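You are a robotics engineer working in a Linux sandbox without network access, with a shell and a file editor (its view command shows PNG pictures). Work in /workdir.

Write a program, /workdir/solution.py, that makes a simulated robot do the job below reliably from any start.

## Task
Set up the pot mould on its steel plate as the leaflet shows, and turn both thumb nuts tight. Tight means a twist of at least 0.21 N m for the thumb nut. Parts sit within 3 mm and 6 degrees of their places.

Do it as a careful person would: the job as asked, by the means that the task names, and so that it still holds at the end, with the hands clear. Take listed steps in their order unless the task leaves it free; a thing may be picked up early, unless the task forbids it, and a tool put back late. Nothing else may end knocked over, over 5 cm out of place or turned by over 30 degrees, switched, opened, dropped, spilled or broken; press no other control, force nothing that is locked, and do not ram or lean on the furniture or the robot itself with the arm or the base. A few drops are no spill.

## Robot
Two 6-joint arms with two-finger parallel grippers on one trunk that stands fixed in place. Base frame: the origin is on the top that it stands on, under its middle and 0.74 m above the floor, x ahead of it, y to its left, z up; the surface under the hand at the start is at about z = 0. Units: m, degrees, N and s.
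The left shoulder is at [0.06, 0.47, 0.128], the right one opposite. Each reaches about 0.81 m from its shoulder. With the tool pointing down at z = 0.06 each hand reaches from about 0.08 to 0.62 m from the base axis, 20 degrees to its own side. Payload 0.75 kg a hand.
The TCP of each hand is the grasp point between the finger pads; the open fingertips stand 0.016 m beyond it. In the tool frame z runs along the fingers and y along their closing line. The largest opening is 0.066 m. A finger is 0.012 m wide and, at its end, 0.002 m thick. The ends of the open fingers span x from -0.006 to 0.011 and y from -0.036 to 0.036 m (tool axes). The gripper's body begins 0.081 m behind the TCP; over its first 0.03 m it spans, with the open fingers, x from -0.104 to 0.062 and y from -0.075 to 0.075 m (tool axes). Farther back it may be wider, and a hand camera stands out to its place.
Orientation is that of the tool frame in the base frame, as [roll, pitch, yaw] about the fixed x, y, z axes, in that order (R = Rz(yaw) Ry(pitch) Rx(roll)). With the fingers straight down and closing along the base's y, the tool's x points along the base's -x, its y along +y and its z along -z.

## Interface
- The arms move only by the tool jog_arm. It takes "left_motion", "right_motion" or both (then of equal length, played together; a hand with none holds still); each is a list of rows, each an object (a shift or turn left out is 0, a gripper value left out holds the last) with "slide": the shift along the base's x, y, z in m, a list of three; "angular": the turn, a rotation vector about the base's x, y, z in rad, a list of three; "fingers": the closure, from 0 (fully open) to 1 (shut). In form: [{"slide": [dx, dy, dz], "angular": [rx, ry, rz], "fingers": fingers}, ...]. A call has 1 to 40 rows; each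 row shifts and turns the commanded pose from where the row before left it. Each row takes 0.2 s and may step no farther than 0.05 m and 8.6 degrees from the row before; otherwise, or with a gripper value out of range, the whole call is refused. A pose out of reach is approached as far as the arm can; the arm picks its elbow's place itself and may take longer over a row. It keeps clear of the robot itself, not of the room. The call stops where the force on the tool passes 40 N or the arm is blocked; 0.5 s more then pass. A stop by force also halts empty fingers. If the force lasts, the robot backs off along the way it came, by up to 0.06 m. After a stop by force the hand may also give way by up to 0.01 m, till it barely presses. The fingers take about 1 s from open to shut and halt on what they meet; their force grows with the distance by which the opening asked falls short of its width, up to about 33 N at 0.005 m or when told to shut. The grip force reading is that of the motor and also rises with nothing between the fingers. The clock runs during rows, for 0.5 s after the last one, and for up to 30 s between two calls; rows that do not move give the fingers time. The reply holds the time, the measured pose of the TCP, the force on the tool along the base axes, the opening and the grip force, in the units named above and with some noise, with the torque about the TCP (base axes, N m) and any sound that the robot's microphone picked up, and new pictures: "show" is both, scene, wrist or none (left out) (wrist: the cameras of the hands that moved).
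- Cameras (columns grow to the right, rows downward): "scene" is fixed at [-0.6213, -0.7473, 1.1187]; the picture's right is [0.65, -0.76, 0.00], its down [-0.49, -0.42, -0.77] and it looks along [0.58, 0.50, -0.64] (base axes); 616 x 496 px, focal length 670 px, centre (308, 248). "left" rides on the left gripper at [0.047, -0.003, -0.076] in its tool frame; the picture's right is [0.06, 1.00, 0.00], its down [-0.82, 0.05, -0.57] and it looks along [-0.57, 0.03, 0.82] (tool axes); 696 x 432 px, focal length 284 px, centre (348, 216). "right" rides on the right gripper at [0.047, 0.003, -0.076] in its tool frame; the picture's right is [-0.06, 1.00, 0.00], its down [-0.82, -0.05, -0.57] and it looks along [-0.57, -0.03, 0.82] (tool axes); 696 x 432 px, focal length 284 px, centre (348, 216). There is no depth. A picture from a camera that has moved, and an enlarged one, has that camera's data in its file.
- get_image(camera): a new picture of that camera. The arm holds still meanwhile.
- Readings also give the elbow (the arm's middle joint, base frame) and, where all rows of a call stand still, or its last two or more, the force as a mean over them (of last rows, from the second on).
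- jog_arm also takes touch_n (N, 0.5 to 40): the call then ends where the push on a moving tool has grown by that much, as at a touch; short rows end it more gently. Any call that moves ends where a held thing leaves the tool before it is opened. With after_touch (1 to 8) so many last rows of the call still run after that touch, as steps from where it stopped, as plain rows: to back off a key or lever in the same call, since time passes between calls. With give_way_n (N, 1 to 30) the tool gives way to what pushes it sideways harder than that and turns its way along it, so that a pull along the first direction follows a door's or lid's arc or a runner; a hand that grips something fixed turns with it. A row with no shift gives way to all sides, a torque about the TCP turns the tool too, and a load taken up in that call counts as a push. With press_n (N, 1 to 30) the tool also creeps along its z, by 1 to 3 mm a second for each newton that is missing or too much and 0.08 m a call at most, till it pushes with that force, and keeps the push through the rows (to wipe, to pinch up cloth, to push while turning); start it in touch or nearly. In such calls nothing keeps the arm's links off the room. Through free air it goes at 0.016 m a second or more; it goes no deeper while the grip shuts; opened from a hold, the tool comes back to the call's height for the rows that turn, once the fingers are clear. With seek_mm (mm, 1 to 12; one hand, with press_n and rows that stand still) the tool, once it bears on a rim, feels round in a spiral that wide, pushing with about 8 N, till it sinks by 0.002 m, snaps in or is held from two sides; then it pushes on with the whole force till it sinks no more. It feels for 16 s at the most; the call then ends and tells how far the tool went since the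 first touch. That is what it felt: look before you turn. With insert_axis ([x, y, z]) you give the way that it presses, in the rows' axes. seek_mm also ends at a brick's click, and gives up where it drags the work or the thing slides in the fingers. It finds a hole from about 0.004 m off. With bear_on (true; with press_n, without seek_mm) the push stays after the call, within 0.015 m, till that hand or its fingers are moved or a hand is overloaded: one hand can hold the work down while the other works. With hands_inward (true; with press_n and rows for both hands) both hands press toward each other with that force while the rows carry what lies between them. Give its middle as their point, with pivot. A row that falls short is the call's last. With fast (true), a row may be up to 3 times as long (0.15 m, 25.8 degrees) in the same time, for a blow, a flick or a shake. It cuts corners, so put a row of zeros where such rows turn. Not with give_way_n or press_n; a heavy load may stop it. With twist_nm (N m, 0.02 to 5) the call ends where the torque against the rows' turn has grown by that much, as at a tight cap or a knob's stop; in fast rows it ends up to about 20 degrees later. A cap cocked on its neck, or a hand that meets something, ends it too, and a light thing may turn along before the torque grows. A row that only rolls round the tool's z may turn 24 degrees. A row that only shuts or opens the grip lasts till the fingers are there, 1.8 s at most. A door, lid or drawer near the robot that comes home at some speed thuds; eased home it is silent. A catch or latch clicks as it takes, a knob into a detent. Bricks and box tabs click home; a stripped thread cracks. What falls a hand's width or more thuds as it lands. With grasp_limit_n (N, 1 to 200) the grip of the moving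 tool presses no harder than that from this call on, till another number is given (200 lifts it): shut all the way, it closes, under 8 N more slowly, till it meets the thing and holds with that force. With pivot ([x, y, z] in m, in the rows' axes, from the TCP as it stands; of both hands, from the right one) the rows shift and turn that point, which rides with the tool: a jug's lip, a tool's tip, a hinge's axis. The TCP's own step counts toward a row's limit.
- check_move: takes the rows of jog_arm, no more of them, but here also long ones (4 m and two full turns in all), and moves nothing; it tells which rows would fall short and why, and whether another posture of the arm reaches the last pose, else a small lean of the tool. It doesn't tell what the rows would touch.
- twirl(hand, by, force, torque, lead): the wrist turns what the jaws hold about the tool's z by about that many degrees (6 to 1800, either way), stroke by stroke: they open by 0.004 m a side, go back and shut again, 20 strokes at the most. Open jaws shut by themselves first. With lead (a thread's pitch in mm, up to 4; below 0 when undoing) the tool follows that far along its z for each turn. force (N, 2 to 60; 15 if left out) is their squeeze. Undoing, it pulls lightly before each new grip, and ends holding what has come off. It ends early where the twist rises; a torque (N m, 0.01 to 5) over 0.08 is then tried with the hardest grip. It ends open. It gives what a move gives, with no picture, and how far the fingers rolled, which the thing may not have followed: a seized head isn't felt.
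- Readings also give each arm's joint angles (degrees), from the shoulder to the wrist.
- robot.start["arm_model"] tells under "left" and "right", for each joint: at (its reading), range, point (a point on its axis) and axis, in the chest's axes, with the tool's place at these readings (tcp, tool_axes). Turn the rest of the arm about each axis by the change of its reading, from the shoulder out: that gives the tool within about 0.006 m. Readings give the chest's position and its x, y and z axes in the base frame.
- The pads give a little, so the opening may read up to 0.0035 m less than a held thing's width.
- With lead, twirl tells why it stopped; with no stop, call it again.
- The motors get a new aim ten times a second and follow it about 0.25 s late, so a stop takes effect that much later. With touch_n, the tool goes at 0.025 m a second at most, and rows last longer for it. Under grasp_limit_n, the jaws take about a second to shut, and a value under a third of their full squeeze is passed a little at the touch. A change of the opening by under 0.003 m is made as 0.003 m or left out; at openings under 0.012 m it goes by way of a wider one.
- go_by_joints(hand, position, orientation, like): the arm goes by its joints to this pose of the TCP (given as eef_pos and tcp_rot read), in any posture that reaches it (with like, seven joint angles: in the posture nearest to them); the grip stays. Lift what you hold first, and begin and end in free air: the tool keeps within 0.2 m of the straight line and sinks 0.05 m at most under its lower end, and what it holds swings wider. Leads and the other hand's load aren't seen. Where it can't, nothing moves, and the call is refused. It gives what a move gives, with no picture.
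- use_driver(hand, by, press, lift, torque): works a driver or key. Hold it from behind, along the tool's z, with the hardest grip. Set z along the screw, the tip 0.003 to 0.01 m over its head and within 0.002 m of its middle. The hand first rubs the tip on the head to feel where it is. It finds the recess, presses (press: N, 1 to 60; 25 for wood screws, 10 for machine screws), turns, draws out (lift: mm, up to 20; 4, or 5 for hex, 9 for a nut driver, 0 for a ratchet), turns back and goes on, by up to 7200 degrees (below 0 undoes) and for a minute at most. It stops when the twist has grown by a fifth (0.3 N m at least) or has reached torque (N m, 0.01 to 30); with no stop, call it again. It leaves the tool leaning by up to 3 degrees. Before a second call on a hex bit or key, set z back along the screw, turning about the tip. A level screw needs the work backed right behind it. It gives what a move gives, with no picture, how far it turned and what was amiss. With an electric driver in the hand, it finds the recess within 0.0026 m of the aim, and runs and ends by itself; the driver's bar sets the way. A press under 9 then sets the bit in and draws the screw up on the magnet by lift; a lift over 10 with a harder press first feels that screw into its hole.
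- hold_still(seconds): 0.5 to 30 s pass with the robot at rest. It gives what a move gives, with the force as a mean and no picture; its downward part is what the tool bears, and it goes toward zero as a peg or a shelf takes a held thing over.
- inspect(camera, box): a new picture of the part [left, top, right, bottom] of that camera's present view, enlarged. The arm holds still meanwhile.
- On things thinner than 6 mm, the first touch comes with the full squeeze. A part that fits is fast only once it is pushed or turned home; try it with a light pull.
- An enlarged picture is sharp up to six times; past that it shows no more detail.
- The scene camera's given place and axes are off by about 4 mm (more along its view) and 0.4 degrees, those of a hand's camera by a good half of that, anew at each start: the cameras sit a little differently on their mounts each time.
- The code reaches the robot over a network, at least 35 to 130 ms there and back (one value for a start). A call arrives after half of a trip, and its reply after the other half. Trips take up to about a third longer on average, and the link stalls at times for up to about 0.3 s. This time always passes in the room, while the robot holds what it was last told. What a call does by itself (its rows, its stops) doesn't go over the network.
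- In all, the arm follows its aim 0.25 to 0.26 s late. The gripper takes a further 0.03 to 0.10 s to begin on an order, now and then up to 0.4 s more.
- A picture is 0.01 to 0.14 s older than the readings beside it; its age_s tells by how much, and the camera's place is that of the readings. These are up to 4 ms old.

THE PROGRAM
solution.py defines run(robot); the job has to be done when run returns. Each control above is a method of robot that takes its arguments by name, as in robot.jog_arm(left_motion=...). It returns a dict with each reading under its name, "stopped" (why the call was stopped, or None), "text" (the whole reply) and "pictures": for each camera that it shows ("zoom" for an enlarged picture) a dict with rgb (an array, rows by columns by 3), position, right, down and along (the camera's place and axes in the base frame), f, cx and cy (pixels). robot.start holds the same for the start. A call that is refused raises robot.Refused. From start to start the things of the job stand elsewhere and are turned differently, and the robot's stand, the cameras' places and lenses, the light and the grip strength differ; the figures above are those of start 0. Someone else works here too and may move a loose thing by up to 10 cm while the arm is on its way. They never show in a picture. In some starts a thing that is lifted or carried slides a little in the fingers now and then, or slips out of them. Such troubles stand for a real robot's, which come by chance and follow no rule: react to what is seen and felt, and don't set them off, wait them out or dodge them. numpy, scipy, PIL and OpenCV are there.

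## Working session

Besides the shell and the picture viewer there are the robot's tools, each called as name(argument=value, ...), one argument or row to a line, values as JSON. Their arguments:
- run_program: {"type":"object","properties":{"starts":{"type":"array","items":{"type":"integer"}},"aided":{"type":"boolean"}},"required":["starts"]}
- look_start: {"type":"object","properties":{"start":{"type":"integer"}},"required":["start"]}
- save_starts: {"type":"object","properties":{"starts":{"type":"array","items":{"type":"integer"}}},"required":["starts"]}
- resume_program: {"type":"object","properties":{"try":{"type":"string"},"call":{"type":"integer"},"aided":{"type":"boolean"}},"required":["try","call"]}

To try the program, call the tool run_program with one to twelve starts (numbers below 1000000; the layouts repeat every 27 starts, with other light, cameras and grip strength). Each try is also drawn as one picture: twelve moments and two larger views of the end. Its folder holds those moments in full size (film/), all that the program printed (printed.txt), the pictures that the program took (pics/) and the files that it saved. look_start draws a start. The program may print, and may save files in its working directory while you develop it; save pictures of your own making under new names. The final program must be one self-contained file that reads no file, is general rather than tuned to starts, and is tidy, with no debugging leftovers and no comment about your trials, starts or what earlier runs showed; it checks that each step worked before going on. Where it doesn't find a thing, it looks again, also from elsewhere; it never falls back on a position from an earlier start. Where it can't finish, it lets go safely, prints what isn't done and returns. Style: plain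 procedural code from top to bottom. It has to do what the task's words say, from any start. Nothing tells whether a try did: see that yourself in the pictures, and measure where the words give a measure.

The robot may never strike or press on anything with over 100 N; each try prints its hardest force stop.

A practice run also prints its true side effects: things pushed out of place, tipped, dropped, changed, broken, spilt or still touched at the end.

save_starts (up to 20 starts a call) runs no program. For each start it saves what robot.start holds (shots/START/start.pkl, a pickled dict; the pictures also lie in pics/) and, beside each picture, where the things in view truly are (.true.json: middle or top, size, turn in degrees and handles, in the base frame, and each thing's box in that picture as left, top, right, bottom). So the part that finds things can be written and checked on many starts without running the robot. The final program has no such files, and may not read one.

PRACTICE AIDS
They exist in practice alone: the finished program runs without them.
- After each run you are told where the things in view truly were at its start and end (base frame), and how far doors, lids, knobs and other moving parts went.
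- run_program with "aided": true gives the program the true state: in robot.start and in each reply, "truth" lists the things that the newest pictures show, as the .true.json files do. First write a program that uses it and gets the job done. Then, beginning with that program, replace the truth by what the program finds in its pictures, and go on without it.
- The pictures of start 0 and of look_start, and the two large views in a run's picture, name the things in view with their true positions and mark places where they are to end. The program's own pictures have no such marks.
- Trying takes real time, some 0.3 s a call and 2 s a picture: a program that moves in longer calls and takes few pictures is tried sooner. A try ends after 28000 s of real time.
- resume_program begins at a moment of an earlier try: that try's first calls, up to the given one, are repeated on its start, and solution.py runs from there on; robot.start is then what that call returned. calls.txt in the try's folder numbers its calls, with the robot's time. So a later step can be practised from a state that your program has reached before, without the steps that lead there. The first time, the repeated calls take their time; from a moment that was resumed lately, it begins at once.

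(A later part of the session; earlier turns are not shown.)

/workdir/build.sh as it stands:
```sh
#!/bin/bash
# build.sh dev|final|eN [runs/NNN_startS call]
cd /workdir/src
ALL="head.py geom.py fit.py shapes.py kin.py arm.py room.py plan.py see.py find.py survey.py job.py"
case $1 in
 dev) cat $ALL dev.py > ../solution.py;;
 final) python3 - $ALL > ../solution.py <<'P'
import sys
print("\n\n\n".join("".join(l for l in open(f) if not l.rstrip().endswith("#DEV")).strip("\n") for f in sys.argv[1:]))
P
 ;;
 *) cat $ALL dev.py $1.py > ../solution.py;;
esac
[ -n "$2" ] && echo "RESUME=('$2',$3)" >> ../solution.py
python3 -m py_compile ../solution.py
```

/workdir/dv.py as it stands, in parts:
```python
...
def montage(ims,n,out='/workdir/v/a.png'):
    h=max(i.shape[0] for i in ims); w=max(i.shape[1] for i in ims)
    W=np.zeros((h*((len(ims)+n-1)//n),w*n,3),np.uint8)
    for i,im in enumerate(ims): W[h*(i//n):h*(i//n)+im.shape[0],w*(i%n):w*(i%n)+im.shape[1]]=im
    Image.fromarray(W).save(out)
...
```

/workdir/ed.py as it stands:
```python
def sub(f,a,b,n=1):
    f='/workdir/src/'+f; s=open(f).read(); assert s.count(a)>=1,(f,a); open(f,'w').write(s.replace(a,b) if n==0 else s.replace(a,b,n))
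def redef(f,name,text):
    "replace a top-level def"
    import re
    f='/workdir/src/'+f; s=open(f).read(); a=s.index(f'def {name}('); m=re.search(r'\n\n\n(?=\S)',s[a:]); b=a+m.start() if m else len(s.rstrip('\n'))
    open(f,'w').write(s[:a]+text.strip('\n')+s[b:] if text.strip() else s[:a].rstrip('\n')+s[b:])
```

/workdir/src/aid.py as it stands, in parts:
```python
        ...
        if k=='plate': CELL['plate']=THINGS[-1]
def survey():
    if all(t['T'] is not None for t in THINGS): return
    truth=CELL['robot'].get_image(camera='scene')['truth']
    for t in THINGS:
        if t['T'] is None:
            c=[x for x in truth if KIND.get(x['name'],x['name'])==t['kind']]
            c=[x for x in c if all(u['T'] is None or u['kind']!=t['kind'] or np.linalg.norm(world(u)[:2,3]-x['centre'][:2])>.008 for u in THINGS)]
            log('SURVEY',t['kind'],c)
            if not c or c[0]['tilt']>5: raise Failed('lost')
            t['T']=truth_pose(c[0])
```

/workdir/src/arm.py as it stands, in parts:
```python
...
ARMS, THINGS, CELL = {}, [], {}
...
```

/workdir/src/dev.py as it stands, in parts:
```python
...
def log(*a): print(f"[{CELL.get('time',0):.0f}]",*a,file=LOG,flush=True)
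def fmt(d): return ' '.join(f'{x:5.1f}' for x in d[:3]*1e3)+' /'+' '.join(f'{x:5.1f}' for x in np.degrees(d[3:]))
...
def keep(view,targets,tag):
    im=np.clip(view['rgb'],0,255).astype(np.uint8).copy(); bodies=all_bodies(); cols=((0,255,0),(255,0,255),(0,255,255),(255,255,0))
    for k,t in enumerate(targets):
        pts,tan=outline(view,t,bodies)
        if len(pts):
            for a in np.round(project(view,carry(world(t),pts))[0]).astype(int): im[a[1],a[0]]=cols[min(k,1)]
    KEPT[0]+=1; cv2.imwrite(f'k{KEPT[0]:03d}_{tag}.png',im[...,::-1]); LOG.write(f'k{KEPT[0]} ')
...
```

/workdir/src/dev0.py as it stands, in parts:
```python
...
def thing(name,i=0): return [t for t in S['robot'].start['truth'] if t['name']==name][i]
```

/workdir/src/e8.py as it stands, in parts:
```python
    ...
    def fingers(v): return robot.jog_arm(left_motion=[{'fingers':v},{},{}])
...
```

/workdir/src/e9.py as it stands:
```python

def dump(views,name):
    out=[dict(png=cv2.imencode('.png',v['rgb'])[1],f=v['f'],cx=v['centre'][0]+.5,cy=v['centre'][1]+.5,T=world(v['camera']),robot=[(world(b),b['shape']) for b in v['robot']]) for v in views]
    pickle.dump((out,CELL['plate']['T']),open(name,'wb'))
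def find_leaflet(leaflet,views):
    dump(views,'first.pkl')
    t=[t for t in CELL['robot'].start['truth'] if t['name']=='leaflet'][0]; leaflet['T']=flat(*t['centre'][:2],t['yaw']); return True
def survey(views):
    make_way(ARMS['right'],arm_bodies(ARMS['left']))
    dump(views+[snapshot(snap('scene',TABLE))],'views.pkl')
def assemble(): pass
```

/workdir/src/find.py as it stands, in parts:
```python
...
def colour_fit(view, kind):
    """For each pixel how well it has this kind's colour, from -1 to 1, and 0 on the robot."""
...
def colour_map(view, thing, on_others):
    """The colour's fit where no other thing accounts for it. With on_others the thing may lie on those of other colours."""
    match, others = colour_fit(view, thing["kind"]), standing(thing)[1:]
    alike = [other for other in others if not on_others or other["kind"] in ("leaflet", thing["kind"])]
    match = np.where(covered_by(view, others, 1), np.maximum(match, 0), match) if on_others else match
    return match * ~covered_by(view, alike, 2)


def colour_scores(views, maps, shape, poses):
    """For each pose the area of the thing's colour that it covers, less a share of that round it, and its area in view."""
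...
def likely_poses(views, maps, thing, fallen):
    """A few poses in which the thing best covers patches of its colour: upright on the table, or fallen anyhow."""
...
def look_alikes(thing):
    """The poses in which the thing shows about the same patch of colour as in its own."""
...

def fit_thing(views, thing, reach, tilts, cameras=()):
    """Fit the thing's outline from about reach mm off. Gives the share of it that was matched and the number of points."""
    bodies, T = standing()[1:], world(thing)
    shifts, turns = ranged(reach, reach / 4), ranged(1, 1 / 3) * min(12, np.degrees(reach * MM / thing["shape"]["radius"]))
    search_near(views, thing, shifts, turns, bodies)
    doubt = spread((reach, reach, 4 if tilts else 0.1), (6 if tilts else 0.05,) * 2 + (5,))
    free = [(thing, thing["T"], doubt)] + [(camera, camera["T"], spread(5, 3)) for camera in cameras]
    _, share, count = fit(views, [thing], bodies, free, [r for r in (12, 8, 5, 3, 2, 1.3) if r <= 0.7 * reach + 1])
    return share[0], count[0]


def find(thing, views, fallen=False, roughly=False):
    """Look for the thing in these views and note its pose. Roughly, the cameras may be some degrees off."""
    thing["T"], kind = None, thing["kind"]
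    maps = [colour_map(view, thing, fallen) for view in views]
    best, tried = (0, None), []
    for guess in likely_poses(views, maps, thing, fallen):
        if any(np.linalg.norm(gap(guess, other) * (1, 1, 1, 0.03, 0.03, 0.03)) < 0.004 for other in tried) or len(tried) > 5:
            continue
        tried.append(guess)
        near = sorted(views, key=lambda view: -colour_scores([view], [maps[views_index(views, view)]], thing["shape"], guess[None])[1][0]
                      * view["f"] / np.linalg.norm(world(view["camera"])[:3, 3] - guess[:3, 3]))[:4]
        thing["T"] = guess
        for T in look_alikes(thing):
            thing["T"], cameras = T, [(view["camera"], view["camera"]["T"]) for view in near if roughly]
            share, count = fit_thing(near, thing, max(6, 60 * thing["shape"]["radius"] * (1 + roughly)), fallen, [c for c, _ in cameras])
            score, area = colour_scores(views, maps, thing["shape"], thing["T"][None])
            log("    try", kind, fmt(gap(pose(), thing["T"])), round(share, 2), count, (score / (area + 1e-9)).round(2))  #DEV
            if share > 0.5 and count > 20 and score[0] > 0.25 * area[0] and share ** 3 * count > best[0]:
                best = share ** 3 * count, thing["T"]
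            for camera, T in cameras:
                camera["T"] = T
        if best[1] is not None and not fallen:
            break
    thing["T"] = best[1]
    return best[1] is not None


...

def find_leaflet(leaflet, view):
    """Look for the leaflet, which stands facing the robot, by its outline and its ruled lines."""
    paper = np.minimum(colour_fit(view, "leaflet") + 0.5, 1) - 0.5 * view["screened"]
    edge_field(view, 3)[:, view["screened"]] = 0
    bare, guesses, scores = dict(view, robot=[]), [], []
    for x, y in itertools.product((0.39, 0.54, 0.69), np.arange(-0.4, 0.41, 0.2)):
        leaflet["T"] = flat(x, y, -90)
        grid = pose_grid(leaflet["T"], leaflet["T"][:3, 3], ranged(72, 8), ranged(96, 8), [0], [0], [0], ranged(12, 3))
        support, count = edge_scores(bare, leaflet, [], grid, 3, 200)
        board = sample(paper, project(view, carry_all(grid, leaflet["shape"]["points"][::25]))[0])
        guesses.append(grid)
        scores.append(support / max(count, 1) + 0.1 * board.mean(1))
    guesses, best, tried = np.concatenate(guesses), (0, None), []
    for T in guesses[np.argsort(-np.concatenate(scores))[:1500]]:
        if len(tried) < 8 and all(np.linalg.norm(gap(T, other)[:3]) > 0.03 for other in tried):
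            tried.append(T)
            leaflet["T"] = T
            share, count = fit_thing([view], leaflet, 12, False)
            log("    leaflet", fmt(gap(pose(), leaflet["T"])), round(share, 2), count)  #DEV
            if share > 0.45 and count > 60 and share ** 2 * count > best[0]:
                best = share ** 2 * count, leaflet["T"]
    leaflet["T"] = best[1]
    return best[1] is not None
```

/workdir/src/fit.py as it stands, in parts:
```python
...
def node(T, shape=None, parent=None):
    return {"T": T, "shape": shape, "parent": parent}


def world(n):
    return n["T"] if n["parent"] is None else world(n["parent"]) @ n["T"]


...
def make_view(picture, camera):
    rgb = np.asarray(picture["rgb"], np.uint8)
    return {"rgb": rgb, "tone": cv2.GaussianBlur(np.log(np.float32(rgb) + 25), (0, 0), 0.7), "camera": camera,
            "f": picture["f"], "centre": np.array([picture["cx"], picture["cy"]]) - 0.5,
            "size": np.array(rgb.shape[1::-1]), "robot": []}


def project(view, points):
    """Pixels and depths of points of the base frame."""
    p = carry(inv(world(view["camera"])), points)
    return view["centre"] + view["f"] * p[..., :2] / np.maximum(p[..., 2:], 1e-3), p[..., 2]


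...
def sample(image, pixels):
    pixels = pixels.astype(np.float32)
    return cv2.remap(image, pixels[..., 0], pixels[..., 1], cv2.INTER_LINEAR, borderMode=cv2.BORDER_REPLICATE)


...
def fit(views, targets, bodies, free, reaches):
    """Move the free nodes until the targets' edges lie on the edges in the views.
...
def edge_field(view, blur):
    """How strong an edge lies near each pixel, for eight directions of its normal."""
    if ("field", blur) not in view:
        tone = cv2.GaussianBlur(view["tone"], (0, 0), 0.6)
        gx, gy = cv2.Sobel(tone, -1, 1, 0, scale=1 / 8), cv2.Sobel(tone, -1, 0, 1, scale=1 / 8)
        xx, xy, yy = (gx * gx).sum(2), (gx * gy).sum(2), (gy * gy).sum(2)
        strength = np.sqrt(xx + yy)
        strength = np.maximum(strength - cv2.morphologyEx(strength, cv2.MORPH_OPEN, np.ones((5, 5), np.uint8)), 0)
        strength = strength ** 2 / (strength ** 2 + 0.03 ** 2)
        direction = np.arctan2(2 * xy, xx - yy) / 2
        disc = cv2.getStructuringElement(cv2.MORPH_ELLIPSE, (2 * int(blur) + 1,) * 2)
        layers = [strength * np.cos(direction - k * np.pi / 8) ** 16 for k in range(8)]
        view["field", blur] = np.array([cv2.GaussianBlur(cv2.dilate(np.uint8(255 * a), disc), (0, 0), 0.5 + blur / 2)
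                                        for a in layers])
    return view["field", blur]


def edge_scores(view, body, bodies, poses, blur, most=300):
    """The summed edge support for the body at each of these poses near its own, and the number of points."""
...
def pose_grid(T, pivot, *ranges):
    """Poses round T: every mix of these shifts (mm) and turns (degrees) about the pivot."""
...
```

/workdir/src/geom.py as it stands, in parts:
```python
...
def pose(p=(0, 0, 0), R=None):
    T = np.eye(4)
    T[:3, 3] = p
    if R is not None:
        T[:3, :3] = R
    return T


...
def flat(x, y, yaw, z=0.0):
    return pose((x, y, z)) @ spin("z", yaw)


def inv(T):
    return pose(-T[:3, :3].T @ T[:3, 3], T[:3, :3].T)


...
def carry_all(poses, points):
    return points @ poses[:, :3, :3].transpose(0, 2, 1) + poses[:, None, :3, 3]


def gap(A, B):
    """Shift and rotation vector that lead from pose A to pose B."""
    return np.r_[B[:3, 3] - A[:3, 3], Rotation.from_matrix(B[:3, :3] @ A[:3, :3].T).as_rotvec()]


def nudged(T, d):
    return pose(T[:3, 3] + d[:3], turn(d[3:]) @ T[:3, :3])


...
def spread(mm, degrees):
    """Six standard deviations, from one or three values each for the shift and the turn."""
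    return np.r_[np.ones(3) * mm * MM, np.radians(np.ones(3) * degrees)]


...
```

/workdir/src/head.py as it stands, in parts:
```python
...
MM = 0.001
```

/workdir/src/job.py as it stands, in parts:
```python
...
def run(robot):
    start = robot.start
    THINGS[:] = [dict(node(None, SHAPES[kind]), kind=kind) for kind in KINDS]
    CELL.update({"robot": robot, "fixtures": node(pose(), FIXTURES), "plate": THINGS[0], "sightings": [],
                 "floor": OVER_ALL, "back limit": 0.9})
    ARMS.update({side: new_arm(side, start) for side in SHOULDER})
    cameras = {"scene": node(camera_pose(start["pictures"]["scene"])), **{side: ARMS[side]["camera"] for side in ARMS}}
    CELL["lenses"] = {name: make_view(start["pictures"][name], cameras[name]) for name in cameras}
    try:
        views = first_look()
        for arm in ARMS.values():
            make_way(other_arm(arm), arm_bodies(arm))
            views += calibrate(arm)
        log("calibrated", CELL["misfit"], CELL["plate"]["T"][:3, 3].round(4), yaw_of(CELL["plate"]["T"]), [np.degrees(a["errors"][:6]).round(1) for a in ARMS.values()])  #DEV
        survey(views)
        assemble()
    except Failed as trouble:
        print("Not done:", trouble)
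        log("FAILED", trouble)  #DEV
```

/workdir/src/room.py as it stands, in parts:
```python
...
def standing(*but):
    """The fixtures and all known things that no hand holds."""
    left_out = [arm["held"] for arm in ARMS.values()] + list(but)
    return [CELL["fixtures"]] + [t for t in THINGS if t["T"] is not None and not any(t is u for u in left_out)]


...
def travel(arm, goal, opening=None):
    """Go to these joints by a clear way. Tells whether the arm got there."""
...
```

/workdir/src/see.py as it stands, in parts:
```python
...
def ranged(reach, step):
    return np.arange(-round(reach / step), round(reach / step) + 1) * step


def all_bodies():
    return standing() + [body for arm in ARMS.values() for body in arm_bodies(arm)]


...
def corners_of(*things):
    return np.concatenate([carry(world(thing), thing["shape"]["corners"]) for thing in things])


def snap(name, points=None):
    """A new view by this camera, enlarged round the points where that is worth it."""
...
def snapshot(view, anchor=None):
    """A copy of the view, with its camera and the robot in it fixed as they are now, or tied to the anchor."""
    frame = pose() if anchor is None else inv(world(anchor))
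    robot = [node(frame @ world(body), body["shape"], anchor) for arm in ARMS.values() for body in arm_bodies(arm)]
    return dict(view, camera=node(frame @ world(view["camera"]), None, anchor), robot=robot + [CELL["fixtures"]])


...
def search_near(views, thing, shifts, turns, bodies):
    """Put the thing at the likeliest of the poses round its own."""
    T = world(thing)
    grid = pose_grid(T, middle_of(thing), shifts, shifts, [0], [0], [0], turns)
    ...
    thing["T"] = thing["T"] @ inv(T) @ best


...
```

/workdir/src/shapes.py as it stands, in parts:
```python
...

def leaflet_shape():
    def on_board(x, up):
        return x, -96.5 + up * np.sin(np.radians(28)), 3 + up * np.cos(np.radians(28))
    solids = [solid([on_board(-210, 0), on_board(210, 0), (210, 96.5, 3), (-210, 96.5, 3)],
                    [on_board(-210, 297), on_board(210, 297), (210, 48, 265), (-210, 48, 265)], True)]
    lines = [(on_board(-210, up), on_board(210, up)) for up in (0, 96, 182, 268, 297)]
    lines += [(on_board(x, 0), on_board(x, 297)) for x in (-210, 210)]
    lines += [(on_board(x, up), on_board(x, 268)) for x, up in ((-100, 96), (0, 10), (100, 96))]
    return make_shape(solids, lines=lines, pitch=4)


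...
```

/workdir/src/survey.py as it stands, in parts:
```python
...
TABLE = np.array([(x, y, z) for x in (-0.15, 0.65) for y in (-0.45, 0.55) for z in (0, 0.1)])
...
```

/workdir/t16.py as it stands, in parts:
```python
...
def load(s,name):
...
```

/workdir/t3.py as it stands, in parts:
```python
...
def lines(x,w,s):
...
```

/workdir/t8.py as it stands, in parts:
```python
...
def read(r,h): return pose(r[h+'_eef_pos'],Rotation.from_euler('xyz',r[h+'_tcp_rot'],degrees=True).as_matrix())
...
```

View /workdir/v/a.png

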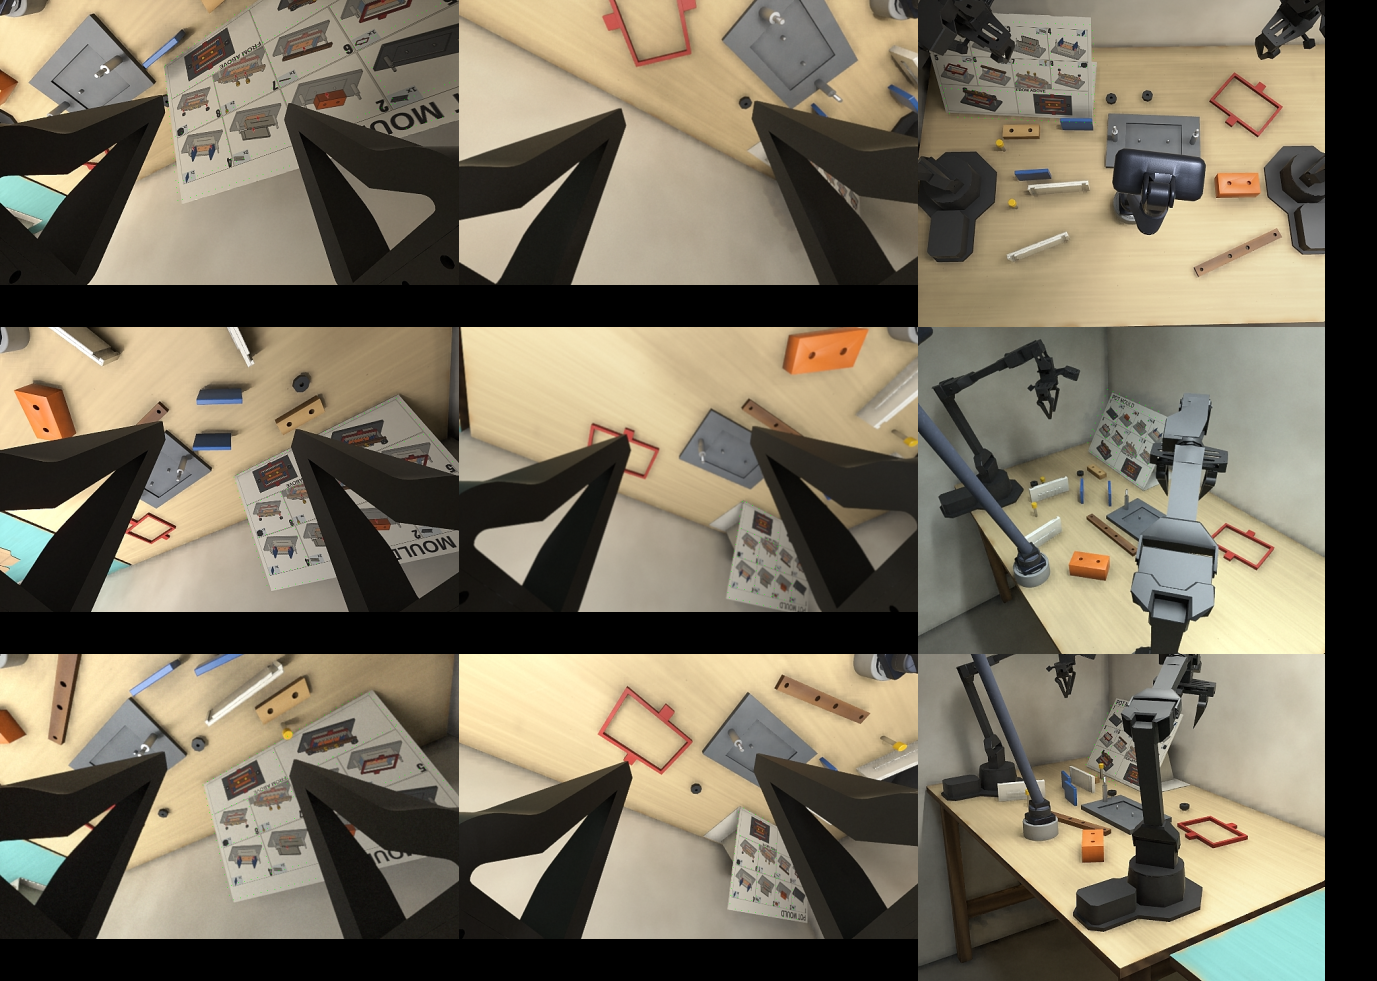

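```bash
cd /workdir && python3 - <<'E'
from ed import *
redef('find.py','find_leaflet','''
def find_leaflet(leaflet, views):
    """Look for the leaflet, which stands facing the robot: first for its printed face, then for its outline and ruled lines."""
    face = np.array([on_board(x, up) for x in np.linspace(-190, 190, 12) for up in np.linspace(20, 280, 7)]) * MM
    beside = np.array([on_board(x, up) for x in (-245, 245) for up in np.linspace(40, 280, 7)]
                      + [on_board(x, up) for x in np.linspace(-190, 190, 12) for up in (-25, 330)]) * MM
    grid = pose_grid(flat(0.55, 0, -90), (0.55, 0, 0), ranged(300, 15), ranged(450, 15), [0], [0], [0], ranged(12, 12))
    scores = np.zeros(len(grid))
    for view in views:
        paper = np.float32(colour_fit(view, "leaflet") > -0.5)
        printed = cv2.blur(np.float32(edge_field(view, 1).max(0) > 128), (15, 15))
        match = np.minimum(cv2.blur(paper, (15, 15)) / 0.3, printed / 0.25).clip(0, 1) - 0.5
        match = cv2.copyMakeBorder((match * ~view["screened"])[1:-1, 1:-1], 1, 1, 1, 1, cv2.BORDER_CONSTANT)
        scores += sample(match, project(view, carry_all(grid, face))[0]).mean(1)
        scores -= sample(np.maximum(match, 0), project(view, carry_all(grid, beside))[0]).mean(1)
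    best, tried = (0, None), []
    for T in grid[np.argsort(-scores)[:60]]:
        if len(tried) < 3 and all(np.linalg.norm(gap(T, other)[:3]) > 0.04 for other in tried):
            tried.append(T)
            leaflet["T"] = T
            share, count = fit_thing(views, leaflet, 32, loose=True)
            log("    leaflet", fmt(gap(pose(), T)), fmt(gap(pose(), leaflet["T"])), round(share, 2), count)  #DEV
            if share > max(0.5, best[0]) and count > 150:
                best = share, leaflet["T"]
    leaflet["T"] = best[1]
    return best[1] is not None
''')
redef('find.py','fit_thing','''
def fit_thing(views, thing, reach, tilts=False, loose=False):
    """Fit the thing's outline from about reach mm off. Gives the share of it that was matched and the number of points.

    With tilts it needn't stand flat on the table; with loose the cameras may be some degrees off."""
    bodies, views = standing()[1:], [dict(view, camera=node(world(view["camera"]))) for view in views]
    turns = ranged(1, 1 / 3) * min(12, np.degrees(reach * MM / thing["shape"]["radius"]))
    search_near(views, thing, ranged(reach, min(reach / 4, 4)), turns, bodies)
    doubt = spread((reach, reach, 4 if tilts else 0.1), (6 if tilts else 0.05,) * 2 + (5,))
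    free = [(thing, thing["T"], doubt)] + [(view["camera"], view["camera"]["T"], spread(4, 1)) for view in views if loose]
    _, share, count = fit(views, [thing], bodies, free, [r for r in (12, 8, 5, 3, 2, 1.3) if r <= 0.7 * reach + 1])
    return share[0], count[0]
''')
sub('shapes.py','''def leaflet_shape():
    def on_board(x, up):
        return x, -96.5 + up * np.sin(np.radians(28)), 3 + up * np.cos(np.radians(28))
''','''def on_board(x, up):
    """A point of the leaflet's leaning face."""
    return x, -96.5 + up * np.sin(np.radians(28)), 3 + up * np.cos(np.radians(28))


def leaflet_shape():
''')
sub('fit.py','''    return {"rgb": rgb, "tone": cv2.GaussianBlur(np.log(np.float32(rgb) + 25), (0, 0), 0.7), "camera": camera,
            "f": picture["f"], "centre": np.array([picture["cx"], picture["cy"]]) - 0.5,
            "size": np.array(rgb.shape[1::-1]), "robot": []}''','''    return {"rgb": rgb, "tone": cv2.GaussianBlur(np.log(np.float32(rgb) + 25), (0, 0), 0.7), "camera": camera,
            "f": picture["f"], "centre": np.array([picture["cx"], picture["cy"]]) - 0.5,
            "size": np.array(rgb.shape[1::-1]), "robot": [], "fields": {}}''')
sub('fit.py','if ("field", blur) not in view:','if blur not in view["fields"]:')
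sub('fit.py','view["field", blur] = np.array([cv2.GaussianBlur(cv2.dilate(np.uint8(255 * a), disc), (0, 0), 0.5 + blur / 2)\n                                        for a','view["fields"][blur] = np.array([cv2.GaussianBlur(cv2.dilate(np.uint8(255 * a), disc), (0, 0), 0.5 + blur / 2)\n                                         for a')
sub('fit.py','return view["field", blur]','return view["fields"][blur]')
sub('find.py','edge_field(view, 1).max(0) > 128','edge_field(view, 2).max(0) > 128')
E
cat > t17.py <<'E'
from t16 import *
V=len(sys.argv)>1 and sys.argv[1]=='v'
dv.log=print if V else (lambda *a:None)
for s in [int(x) for x in sys.argv[1+V:]] or S:
    views,truth=load(s,'first'); t0=time.time(); L=[]; dv.log=print if V else (lambda *a:L.append(a[-2]))
    ok=find_leaflet(THINGS[1],views)
    print(s,ok and fmt(gap([T for k,T in truth if k=='leaflet'][0],THINGS[1]['T'])),np.array(L),f'{time.time()-t0:.1f}s')
E
python3 t17.py
```

```text
0   1.09  -5.84   0.01  -0.01   0.02  -0.65 [0.75 0.5  0.61] 1.5s
1  -7.42  -0.76   0.01  -0.01   0.02   0.65 [0.7 0.4 0.5] 1.6s
2  19.63   5.63   0.01  -0.00   0.02  -1.36 [0.78 0.8  0.33] 1.4s
6   6.83  -2.95   0.01  -0.01   0.03  -0.29 [0.71 0.74 0.53] 1.3s
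10  -1.41  -1.45   0.01  -0.01   0.03   0.55 [0.7  0.48 0.71] 1.5s
12  19.15   2.26   0.01   0.00   0.02   0.93 [0.75 0.75 0.58] 1.5s
13   1.71  -6.08   0.01  -0.00   0.01  -2.26 [0.53 0.51 0.43] 1.5s
14  -2.61  -3.58   0.00  -0.00   0.01  -1.21 [0.74 0.7  0.58] 1.5s
16  13.18  -7.12   0.01   0.00   0.02   0.79 [0.74 0.54 0.74] 1.5s
17   3.02  -8.77   0.01  -0.01   0.03   0.54 [0.77 0.66 0.57] 1.6s
20   0.65  -9.71   0.01   0.00   0.02   0.06 [0.79 0.54 0.5 ] 1.6s
22   8.74  -1.92   0.01  -0.01   0.03  -1.04 [0.73 0.53 0.53] 1.5s
23  13.82  -4.22   0.01  -0.01   0.03  -0.07 [0.7  0.76 0.44] 1.6s
25   2.78 -11.09   0.01  -0.01   0.03  -0.49 [0.72 0.58 0.58] 1.9s
26   2.56  -7.11   0.00   0.01  -0.00   1.78 [0.61 0.61 0.52] 1.1s
```

```bash
cd /workdir && python3 - <<'E'
from ed import *
sub('see.py','return dict(view, camera=node(frame @ world(view["camera"]), None, anchor), robot=robot + [CELL["fixtures"]])','''camera = node(frame @ world(view["camera"]), None, anchor)
    return dict(view, camera=camera, robot=robot + [CELL["fixtures"]], fields={})''')
redef('find.py','views_index','')
redef('find.py','find','''
def find(thing, views, fallen=False, roughly=False):
    """Look for the thing in these views and note its pose. Roughly, the cameras may be some degrees off."""
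    thing["T"], shape = None, thing["shape"]
    maps = [colour_map(view, thing, fallen) for view in views]
    best, tried = (0, None), []
    for guess in likely_poses(views, maps, thing, fallen):
        if any(np.linalg.norm(gap(guess, other) * (1, 1, 1, 0.03, 0.03, 0.03)) < 0.004 for other in tried) or len(tried) > 5:
            continue
        tried.append(guess)
        sizes = [colour_scores([view], [match], shape, guess[None])[1][0] * view["f"] / np.linalg.norm(gap(world(view["camera"]), guess)[:3])
                 for view, match in zip(views, maps)]
        near = [views[k] for k in np.argsort(sizes)[-4:]]
        thing["T"] = guess
        for thing["T"] in look_alikes(thing):
            share, count = fit_thing(near, thing, max(6, 60 * shape["radius"] * (1 + roughly)), fallen, True)
            score, area = colour_scores(views, maps, shape, thing["T"][None])
            log("    try", thing["kind"], fmt(gap(pose(), thing["T"])), round(share, 2), count, (score / (area + 1e-9)).round(2))  #DEV
            if share > 0.5 and count > 20 and score[0] > 0.25 * area[0] and share ** 3 * count > best[0]:
                best = share ** 3 * count, thing["T"]
        if best[1] is not None and not fallen:
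            break
    thing["T"] = best[1]
    return best[1] is not None
''')
E
cat > t18.py <<'E'
from t16 import *
import resource
V=len(sys.argv)>1 and sys.argv[1]=='v'
dv.log=print if V else (lambda *a:None)
SYM={'pin':1e-9,'nut':45,'long wall':360,'leaflet':360}
def err(t,truth):
    T=min([T for k,T in truth if k==t['kind']],key=lambda T:np.linalg.norm(gap(T,t['T'])[:2])); d=gap(T,t['T']); p=SYM.get(t['kind'],180)
    return d[:2]*1e3,(np.degrees(d[5])+p/2)%p-p/2
for s in [int(x) for x in sys.argv[1+V:]] or S:
    views,truth=load(s,'views'); t0=time.time(); off=err(THINGS[0],truth)[0]
    THINGS[1]['T']=nudged([T for k,T in truth if k=='leaflet'][0],np.array([.01,.01,0,0,0,0])); fit_thing(views[:3],THINGS[1],24,loose=True); CELL['back limit']=corners_of(THINGS[1])[:,0].max()
    out=[]
    for t in THINGS[1:]:
        if t['kind']=='leaflet' or find(t,views):
            d,a=err(t,truth); out.append(f"{t['kind'][:3]} {np.linalg.norm(d-off):.0f}/{a:.0f}")
        else: out.append(t['kind'][:3].upper()+' ---')
    print(s,' '.join(out),f'{time.time()-t0:.0f}s',resource.getrusage(0).ru_maxrss//1000,flush=True)
E
export OMP_NUM_THREADS=1; (python3 t18.py 0 1 2 6 10 12 13 > v/o1 &  python3 t18.py 14 16 17 20 22 23 25 26 > v/o2; wait); cat v/o1 v/o2
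```

```text
0 lea 1/0 col 3/0 cor 2/-0 END --- END --- bar 3/1 hol 3/0 LON --- LON --- pin 2/-0 pin 6/0 nut 526/-9 NUT --- 48s 333
1 lea 9/-0 COL --- cor 8/0 END --- END --- BAR --- hol 4/0 LON --- LON --- pin 13/0 PIN --- nut 425/-22 nut 431/-12 46s 336
2 lea 12/0 col 1/1 cor 4/0 end 3/1 end 2/1 BAR --- hol 2/0 LON --- LON --- pin 2/0 pin 9/-0 NUT --- NUT --- 55s 355
6 lea 7/-0 COL --- cor 2/-0 end 3/-0 end 1/1 bar 1/0 hol 4/0 lon 1/0 LON --- pin 3/-0 pin 3/0 nut 2/1 nut 2/-20 45s 373
10 lea 5/0 col 2/0 cor 3/1 end 3/1 end 1/-0 bar 1/-0 hol 4/0 lon 5/-1 LON --- pin 2/0 PIN --- nut 4/-0 nut 3/1 46s 373
12 lea 14/1 col 2/-0 cor 3/0 end 2/0 END --- bar 2/-0 hol 3/0 LON --- LON --- pin 3/-0 pin 3/-0 nut 464/7 NUT --- 43s 373
13 lea 18/-3 col 5/-1 cor 7/-0 end 5/-1 END --- bar 3/-2 hol 4/-1 LON --- LON --- pin 7/-0 pin 6/0 nut 5/-2 nut 6/1 43s 373
14 lea 4/-1 col 2/1 cor 3/1 end 2/0 end 5/1 bar 1/1 hol 5/0 LON --- lon 17/0 PIN --- PIN --- NUT --- NUT --- 50s 339
16 lea 13/1 COL --- cor 0/-0 end 2/1 END --- bar 2/-0 hol 5/0 LON --- LON --- pin 9/0 pin 8/-0 nut 2/0 nut 2/-1 48s 362
17 lea 10/0 col 1/0 cor 2/-0 end 4/-0 END --- bar 1/0 hol 3/0 LON --- LON --- pin 3/-0 pin 3/-0 NUT --- NUT --- 56s 362
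20 lea 6/-1 col 2/-0 cor 3/-0 end 3/-0 end 4/-1 bar 4/-0 hol 5/-0 LON --- LON --- pin 10/-0 PIN --- NUT --- NUT --- 46s 362
22 lea 12/-0 col 4/1 cor 2/1 END --- END --- bar 4/-0 hol 879/-88 lon 2/-0 LON --- pin 4/-0 pin 3/-0 nut 1/-0 nut 794/-22 46s 365
23 lea 9/0 col 3/0 cor 3/-0 end 4/0 END --- bar 1/1 hol 5/0 LON --- LON --- pin 5/-0 PIN --- nut 3/1 nut 5/0 41s 365
25 lea 11/-0 col 1/-0 cor 5/-0 end 5/-0 end 3/0 bar 3/-1 hol 2/-0 lon 2/-0 LON --- pin 8/0 pin 5/-0 NUT --- NUT --- 42s 365
26 lea 5/0 col 3/1 cor 3/1 END --- END --- bar 2/1 hol 4/0 LON --- LON --- pin 2/-0 pin 7/0 NUT --- NUT --- 34s 377
```

```bash
cd /workdir && export OMP_NUM_THREADS=1; python3 -m cProfile -o v/prof t18.py v 1 2>&1 | cut -c1-170 | head -70; python3 -c "
import pstats; pstats.Stats('v/prof').sort_stats('cumtime').print_stats(22)" | grep -E "src/|built|method" | cut -c1-130
```

```text
   likely collar [   0.     0.     0.  -272.7 -209.   206.1 -199.3  -33.2  -95.8  -62.5] [ 0.    0.    0.   -0.63 -0.72  0.44 -0.41 -0.07 -1.67 -1.67]
    try collar 393.86 -301.89  -0.00  -0.01  -0.00  -2.24 0.74 1049.0 [0.]
   likely core [141.2 141.7  72.3  69.    3.4  78.8 110.7  69.3] [1.05 1.06 0.62 0.95 0.93 0.83 0.82 0.83]
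    try core  95.65 -197.56  -0.00  -0.01  -0.00 -66.84 0.91 188.0 [0.71]
   likely end wall [ 18.8  18.   15.1 -45.9  23.  -60.6  22.9  19.3 -69.5  23. ] [ 0.13  0.12  0.1  -0.39  0.15 -0.58  0.16  0.13 -0.64  0.15]
   likely end wall [ 19.1  22.9  22.8  12.8 -46.3  22.8 -64.9  14.8 -60.6   9. ] [ 0.13  0.16  0.15  0.09 -0.4   0.15 -0.63  0.1  -0.58  0.06]
   likely bar [  -1.5    1.6   23.3    1.8    0.   -42.   -21.6  -61.9    0.  -142.9] [-0.    1.27  0.07  1.67  0.   -1.67 -1.67 -1.56  0.   -0.64]
   likely holder [ 99.4  99.7  87.2 -20.7   0.  -30.3 100.1  96.9  97.4 -31.2] [ 0.49  0.49  0.47 -1.19  0.   -1.37  0.5   0.5   0.5  -1.6 ]
    try holder 406.49 308.34  -0.00  -0.00  -0.00  90.29 0.74 277.0 [0.29]
   likely long wall [83.7 84.  58.2 43.2 30.6 21.6 62.1 14.2 14.6 20.9] [1.14 1.14 0.92 1.3  0.21 1.39 1.04 1.5  1.48 0.33]
    try long wall -167.29 -366.04  -0.00   0.00   0.00 157.97 0.06 298.0 [0.93]
    try long wall -165.86 -365.89  -0.00  -0.00  -0.00 -21.61 0.08 259.0 [0.35]
    try long wall -170.08 -365.30   0.00   0.00  -0.00 -179.85 0.09 291.0 [1.]
    try long wall -169.25 -369.69   0.00  -0.00  -0.00   0.33 0.08 260.0 [0.39]
    try long wall -177.51 -364.58   0.00   0.00  -0.00 -67.20 0.01 129.0 [0.84]
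    try long wall -180.96 -359.01   0.00  -0.00  -0.00 113.26 0.03 184.0 [0.72]
    try long wall -174.43 -356.99  -0.00   0.00  -0.00 -78.49 0.02 170.0 [0.71]
    try long wall -173.97 -358.99  -0.00   0.00  -0.00 102.91 0.01 219.0 [0.77]
    try long wall -178.61 -327.73  -0.00  -0.00  -0.00  73.71 0.01 192.0 [1.24]
    try long wall -178.50 -327.28  -0.00   0.00  -0.00 -107.28 0.02 181.0 [0.43]
    try long wall 610.22 486.56  -0.00   0.00   0.00 -164.93 0.46 198.0 [0.71]
    try long wall 613.87 487.24   0.00   0.00   0.00  14.76 0.5 180.0 [-0.76]
   likely long wall [94.6 84.6 53.1 71.  30.4 16.7 94.8 24.4 17.7  1.7] [1.11 1.13 1.05 0.99 0.21 1.28 1.12 0.4  1.52 0.06]
    try long wall -143.11 -339.55   0.00  -0.00  -0.00 129.93 0.07 408.0 [0.93]
    try long wall -152.92 -346.84   0.00   0.00  -0.00 -45.81 0.1 297.0 [0.63]
    try long wall -169.40 -386.48   0.00   0.00   0.00 -170.54 0.09 316.0 [1.07]
    try long wall -169.24 -386.03  -0.00  -0.00  -0.00   0.84 0.09 249.0 [0.63]
    try long wall -169.22 -347.81   0.00  -0.00  -0.00 160.59 0.05 293.0 [0.95]
    try long wall -165.98 -353.84   0.00   0.00  -0.00 -20.40 0.12 252.0 [0.37]
    try long wall -168.48 -398.04  -0.00  -0.00   0.00 -51.69 0.01 77.0 [1.01]
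    try long wall -170.16 -399.30  -0.00   0.00   0.00 126.37 0.0 123.0 [0.63]
    try long wall 128.89 -515.45  -0.00   0.00   0.00 -32.80 0.17 192.0 [-0.15]
    try long wall 134.29 -515.51  -0.00   0.00  -0.00 146.08 0.17 206.0 [-0.39]
   likely pin [5.5 6.1 3.6 3.1 0. ] [0.95 1.05 0.19 0.17 0.  ]
    try pin 179.27 288.02  -2.00   0.00  -0.00  83.38 0.71 55.0 [0.85]
   likely pin [3.2 3.5 0.  0. ] [0.17 0.19 0.   0.  ]
   likely nut [12.6 11.5 12.6  7.8  7.5  7.5  7.9  7.8  7.4  8. ] [0.84 0.73 0.84 0.48 0.48 0.47 0.52 0.48 0.48 0.51]
    try nut -116.26 392.36  -6.00   0.00   0.00 -22.94 0.54 48.0 [0.72]
    try nut -114.88 392.33  -6.00   0.00   0.00 -28.59 0.48 52.0 [0.7]
    try nut -113.82 392.35  -6.00   0.00  -0.00  10.85 0.48 52.0 [0.3]
   likely nut [10.9 10.6 11.2  9.9  9.   9.3  9.5  9.4  8.3  8. ] [0.69 0.7  0.69 0.65 0.62 0.61 0.65 0.64 0.52 0.51]
    try nut -115.59 366.31  -6.00   0.00  -0.00 149.41 0.45 56.0 [0.56]
    try nut -115.63 366.33  -6.00  -0.00  -0.00 170.46 0.33 58.0 [0.45]
    try nut -115.55 364.96  -6.00  -0.00   0.00 -169.28 0.41 59.0 [0.37]
    try nut -116.65 364.80  -6.00  -0.00   0.00  16.37 0.45 56.0 [0.41]
    try nut -116.70 365.01  -6.00   0.00  -0.00  39.13 0.52 58.0 [0.42]
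    try nut -116.61 364.82  -6.00   0.00  -0.00  41.39 0.35 60.0 [0.46]
1 lea 9/-0 COL --- cor 7/0 END --- END --- BAR --- hol 4/0 LON --- LON --- pin 12/-0 PIN --- nut 426/-12 nut 430/5 27s 332
    531/1    0.005    0.000   28.310   28.310 {built-in method builtins.exec}
       12    0.004    0.000   26.983    2.249 src/find.py:161(find)
       12    0.157    0.013   17.989    1.499 src/find.py:84(likely_poses)
      443    8.212    0.019   17.453    0.039 src/find.py:57(colour_scores)
    70383   10.085    0.000   10.085    0.000 {method 'reduce' of 'numpy.ufunc' objects}
      168    0.035    0.000    6.140    0.037 src/find.py:49(colour_map)
    32931    0.031    0.000    4.289    0.000 {method 'sum' of 'numpy.ndarray' objects}
      903    2.038    0.002    3.531    0.004 src/fit.py:39(hidden)
      168    1.041    0.006    3.458    0.021 src/find.py:36(colour_fit)
      182    0.062    0.000    3.223    0.018 src/find.py:27(covered_by)
       36    0.001    0.000    3.030    0.084 src/find.py:148(fit_thing)
      378    0.004    0.000    1.743    0.005 {built-in method builtins.sum}
       36    0.001    0.000    1.718    0.048 src/see.py:127(search_near)
      179    0.000    0.000    1.705    0.010 src/see.py:131(<genexpr>)
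      143    0.026    0.000    1.704    0.012 src/fit.py:174(edge_scores)
      455    0.002    0.000    1.694    0.004 {method 'min' of 'numpy.ndarray' objects}
       36    0.092    0.003    1.305    0.036 src/fit.py:110(fit)
       84    1.000    0.012    1.219    0.015 src/fit.py:157(edge_field)
```

```bash
cd /workdir && cat > t19.py <<'E'
from t16 import *
s=int(sys.argv[1]); views,truth=load(s,'views'); ims=[]
for k in map(int,sys.argv[3:]):
    v=views[k]; m=colour_fit(v,sys.argv[2]); im=v['rgb'].copy(); im[m>0.3]=(0,255,0); im[v['screened']]=im[v['screened']]//2+np.uint8((60,0,60))
    ims+=[cv2.resize(im,None,fx=.66,fy=.66,interpolation=cv2.INTER_AREA)]
montage(ims,3)
E
rm -f v/a.png; python3 t19.py 1 "end wall" 0 1 2 3 4 5 6 7 8 9 10 11
```

```text
(no output)
```

View /workdir/v/a.png

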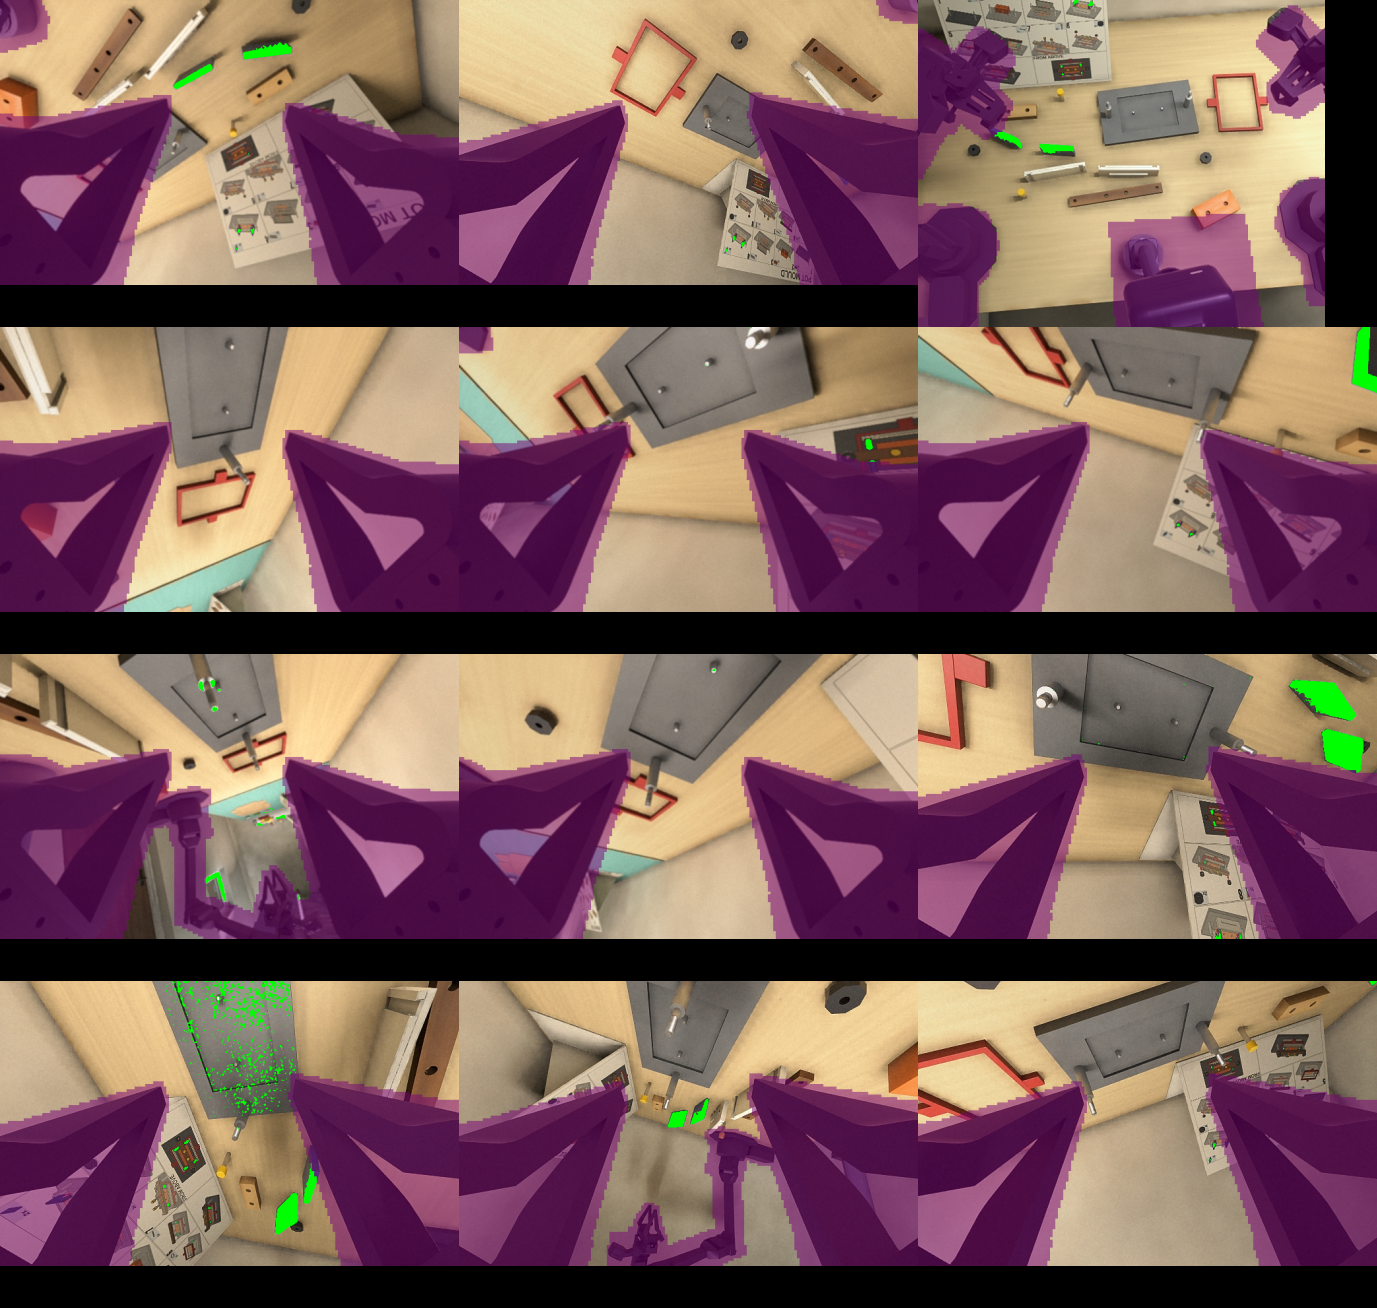

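```bash
cd /workdir && python3 - <<'E'
from ed import *
redef('room.py','raised','''
def raised(arm, inward, shoulder=-18, elbow=85, bend=105, roll=0):
    """The joints of a posture high over the table, swung inward by this many degrees."""
    return np.radians([-inward if arm["side"] == "left" else inward, shoulder, elbow, 0, bend, roll])
''')
open('src/survey.py','a').write('''

def align_scene():
    """Find how the scene camera really stands from the plate and the leaflet in its view."""
    plate, leaflet, camera = *THINGS[:2], CELL["lenses"]["scene"]["camera"]
    view, given = snap("scene", corners_of(plate, leaflet)), camera["T"]
    angles = ranged(1.5, 0.15)
    grid = pose_grid(pose(), given[:3, 3], [0], [0], [0], angles, angles, angles[::2])
    camera["T"] = inv(grid[edge_scores(view, plate, all_bodies(), grid @ plate["T"], 2, 150)[0].argmax()]) @ given
    free = [(camera, given, spread(6, 0.5)), (leaflet, leaflet["T"], spread((4, 4, 0.1), (0.05, 0.05, 1)))]
    result = fit([view], [plate, leaflet], all_bodies(), free, [8, 5, 3, 2])
    log("scene", fmt(gap(given, camera["T"])), result[1].round(2), result[2])  #DEV
    keep(view, [plate, leaflet], "scene")  #DEV


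def look_round(inward, roll):
    """Views of the table by both hands, from high up and past shut fingers."""
    arrived = [arm for arm in ARMS.values() if travel(arm, raised(arm, inward, roll=roll), 0)]
    return [snapshot(snap(arm["side"])) for arm in arrived]
''')
sub('job.py','''        survey(views)
''','''        fit_thing(views, THINGS[1], 24, loose=True)
        survey()
''')
s=open('src/e9.py').read()
s=s[:s.index('def find_leaflet')]+'''def survey():
    views=look_round(45,90); align_scene(); views+=[snapshot(snap('scene',TABLE))]
    views+=look_round(45,-90)+look_round(45,0)+look_round(10,0)+[snapshot(snap('scene',TABLE))]+look_round(85,0)
    dump(views,'views.pkl')
def assemble(): log('leaflet',fmt(gap(pose(),THINGS[1]['T'])))
'''
open('src/e9.py','w').write(s)
E
./build.sh e9
```

```text
(no output)
```

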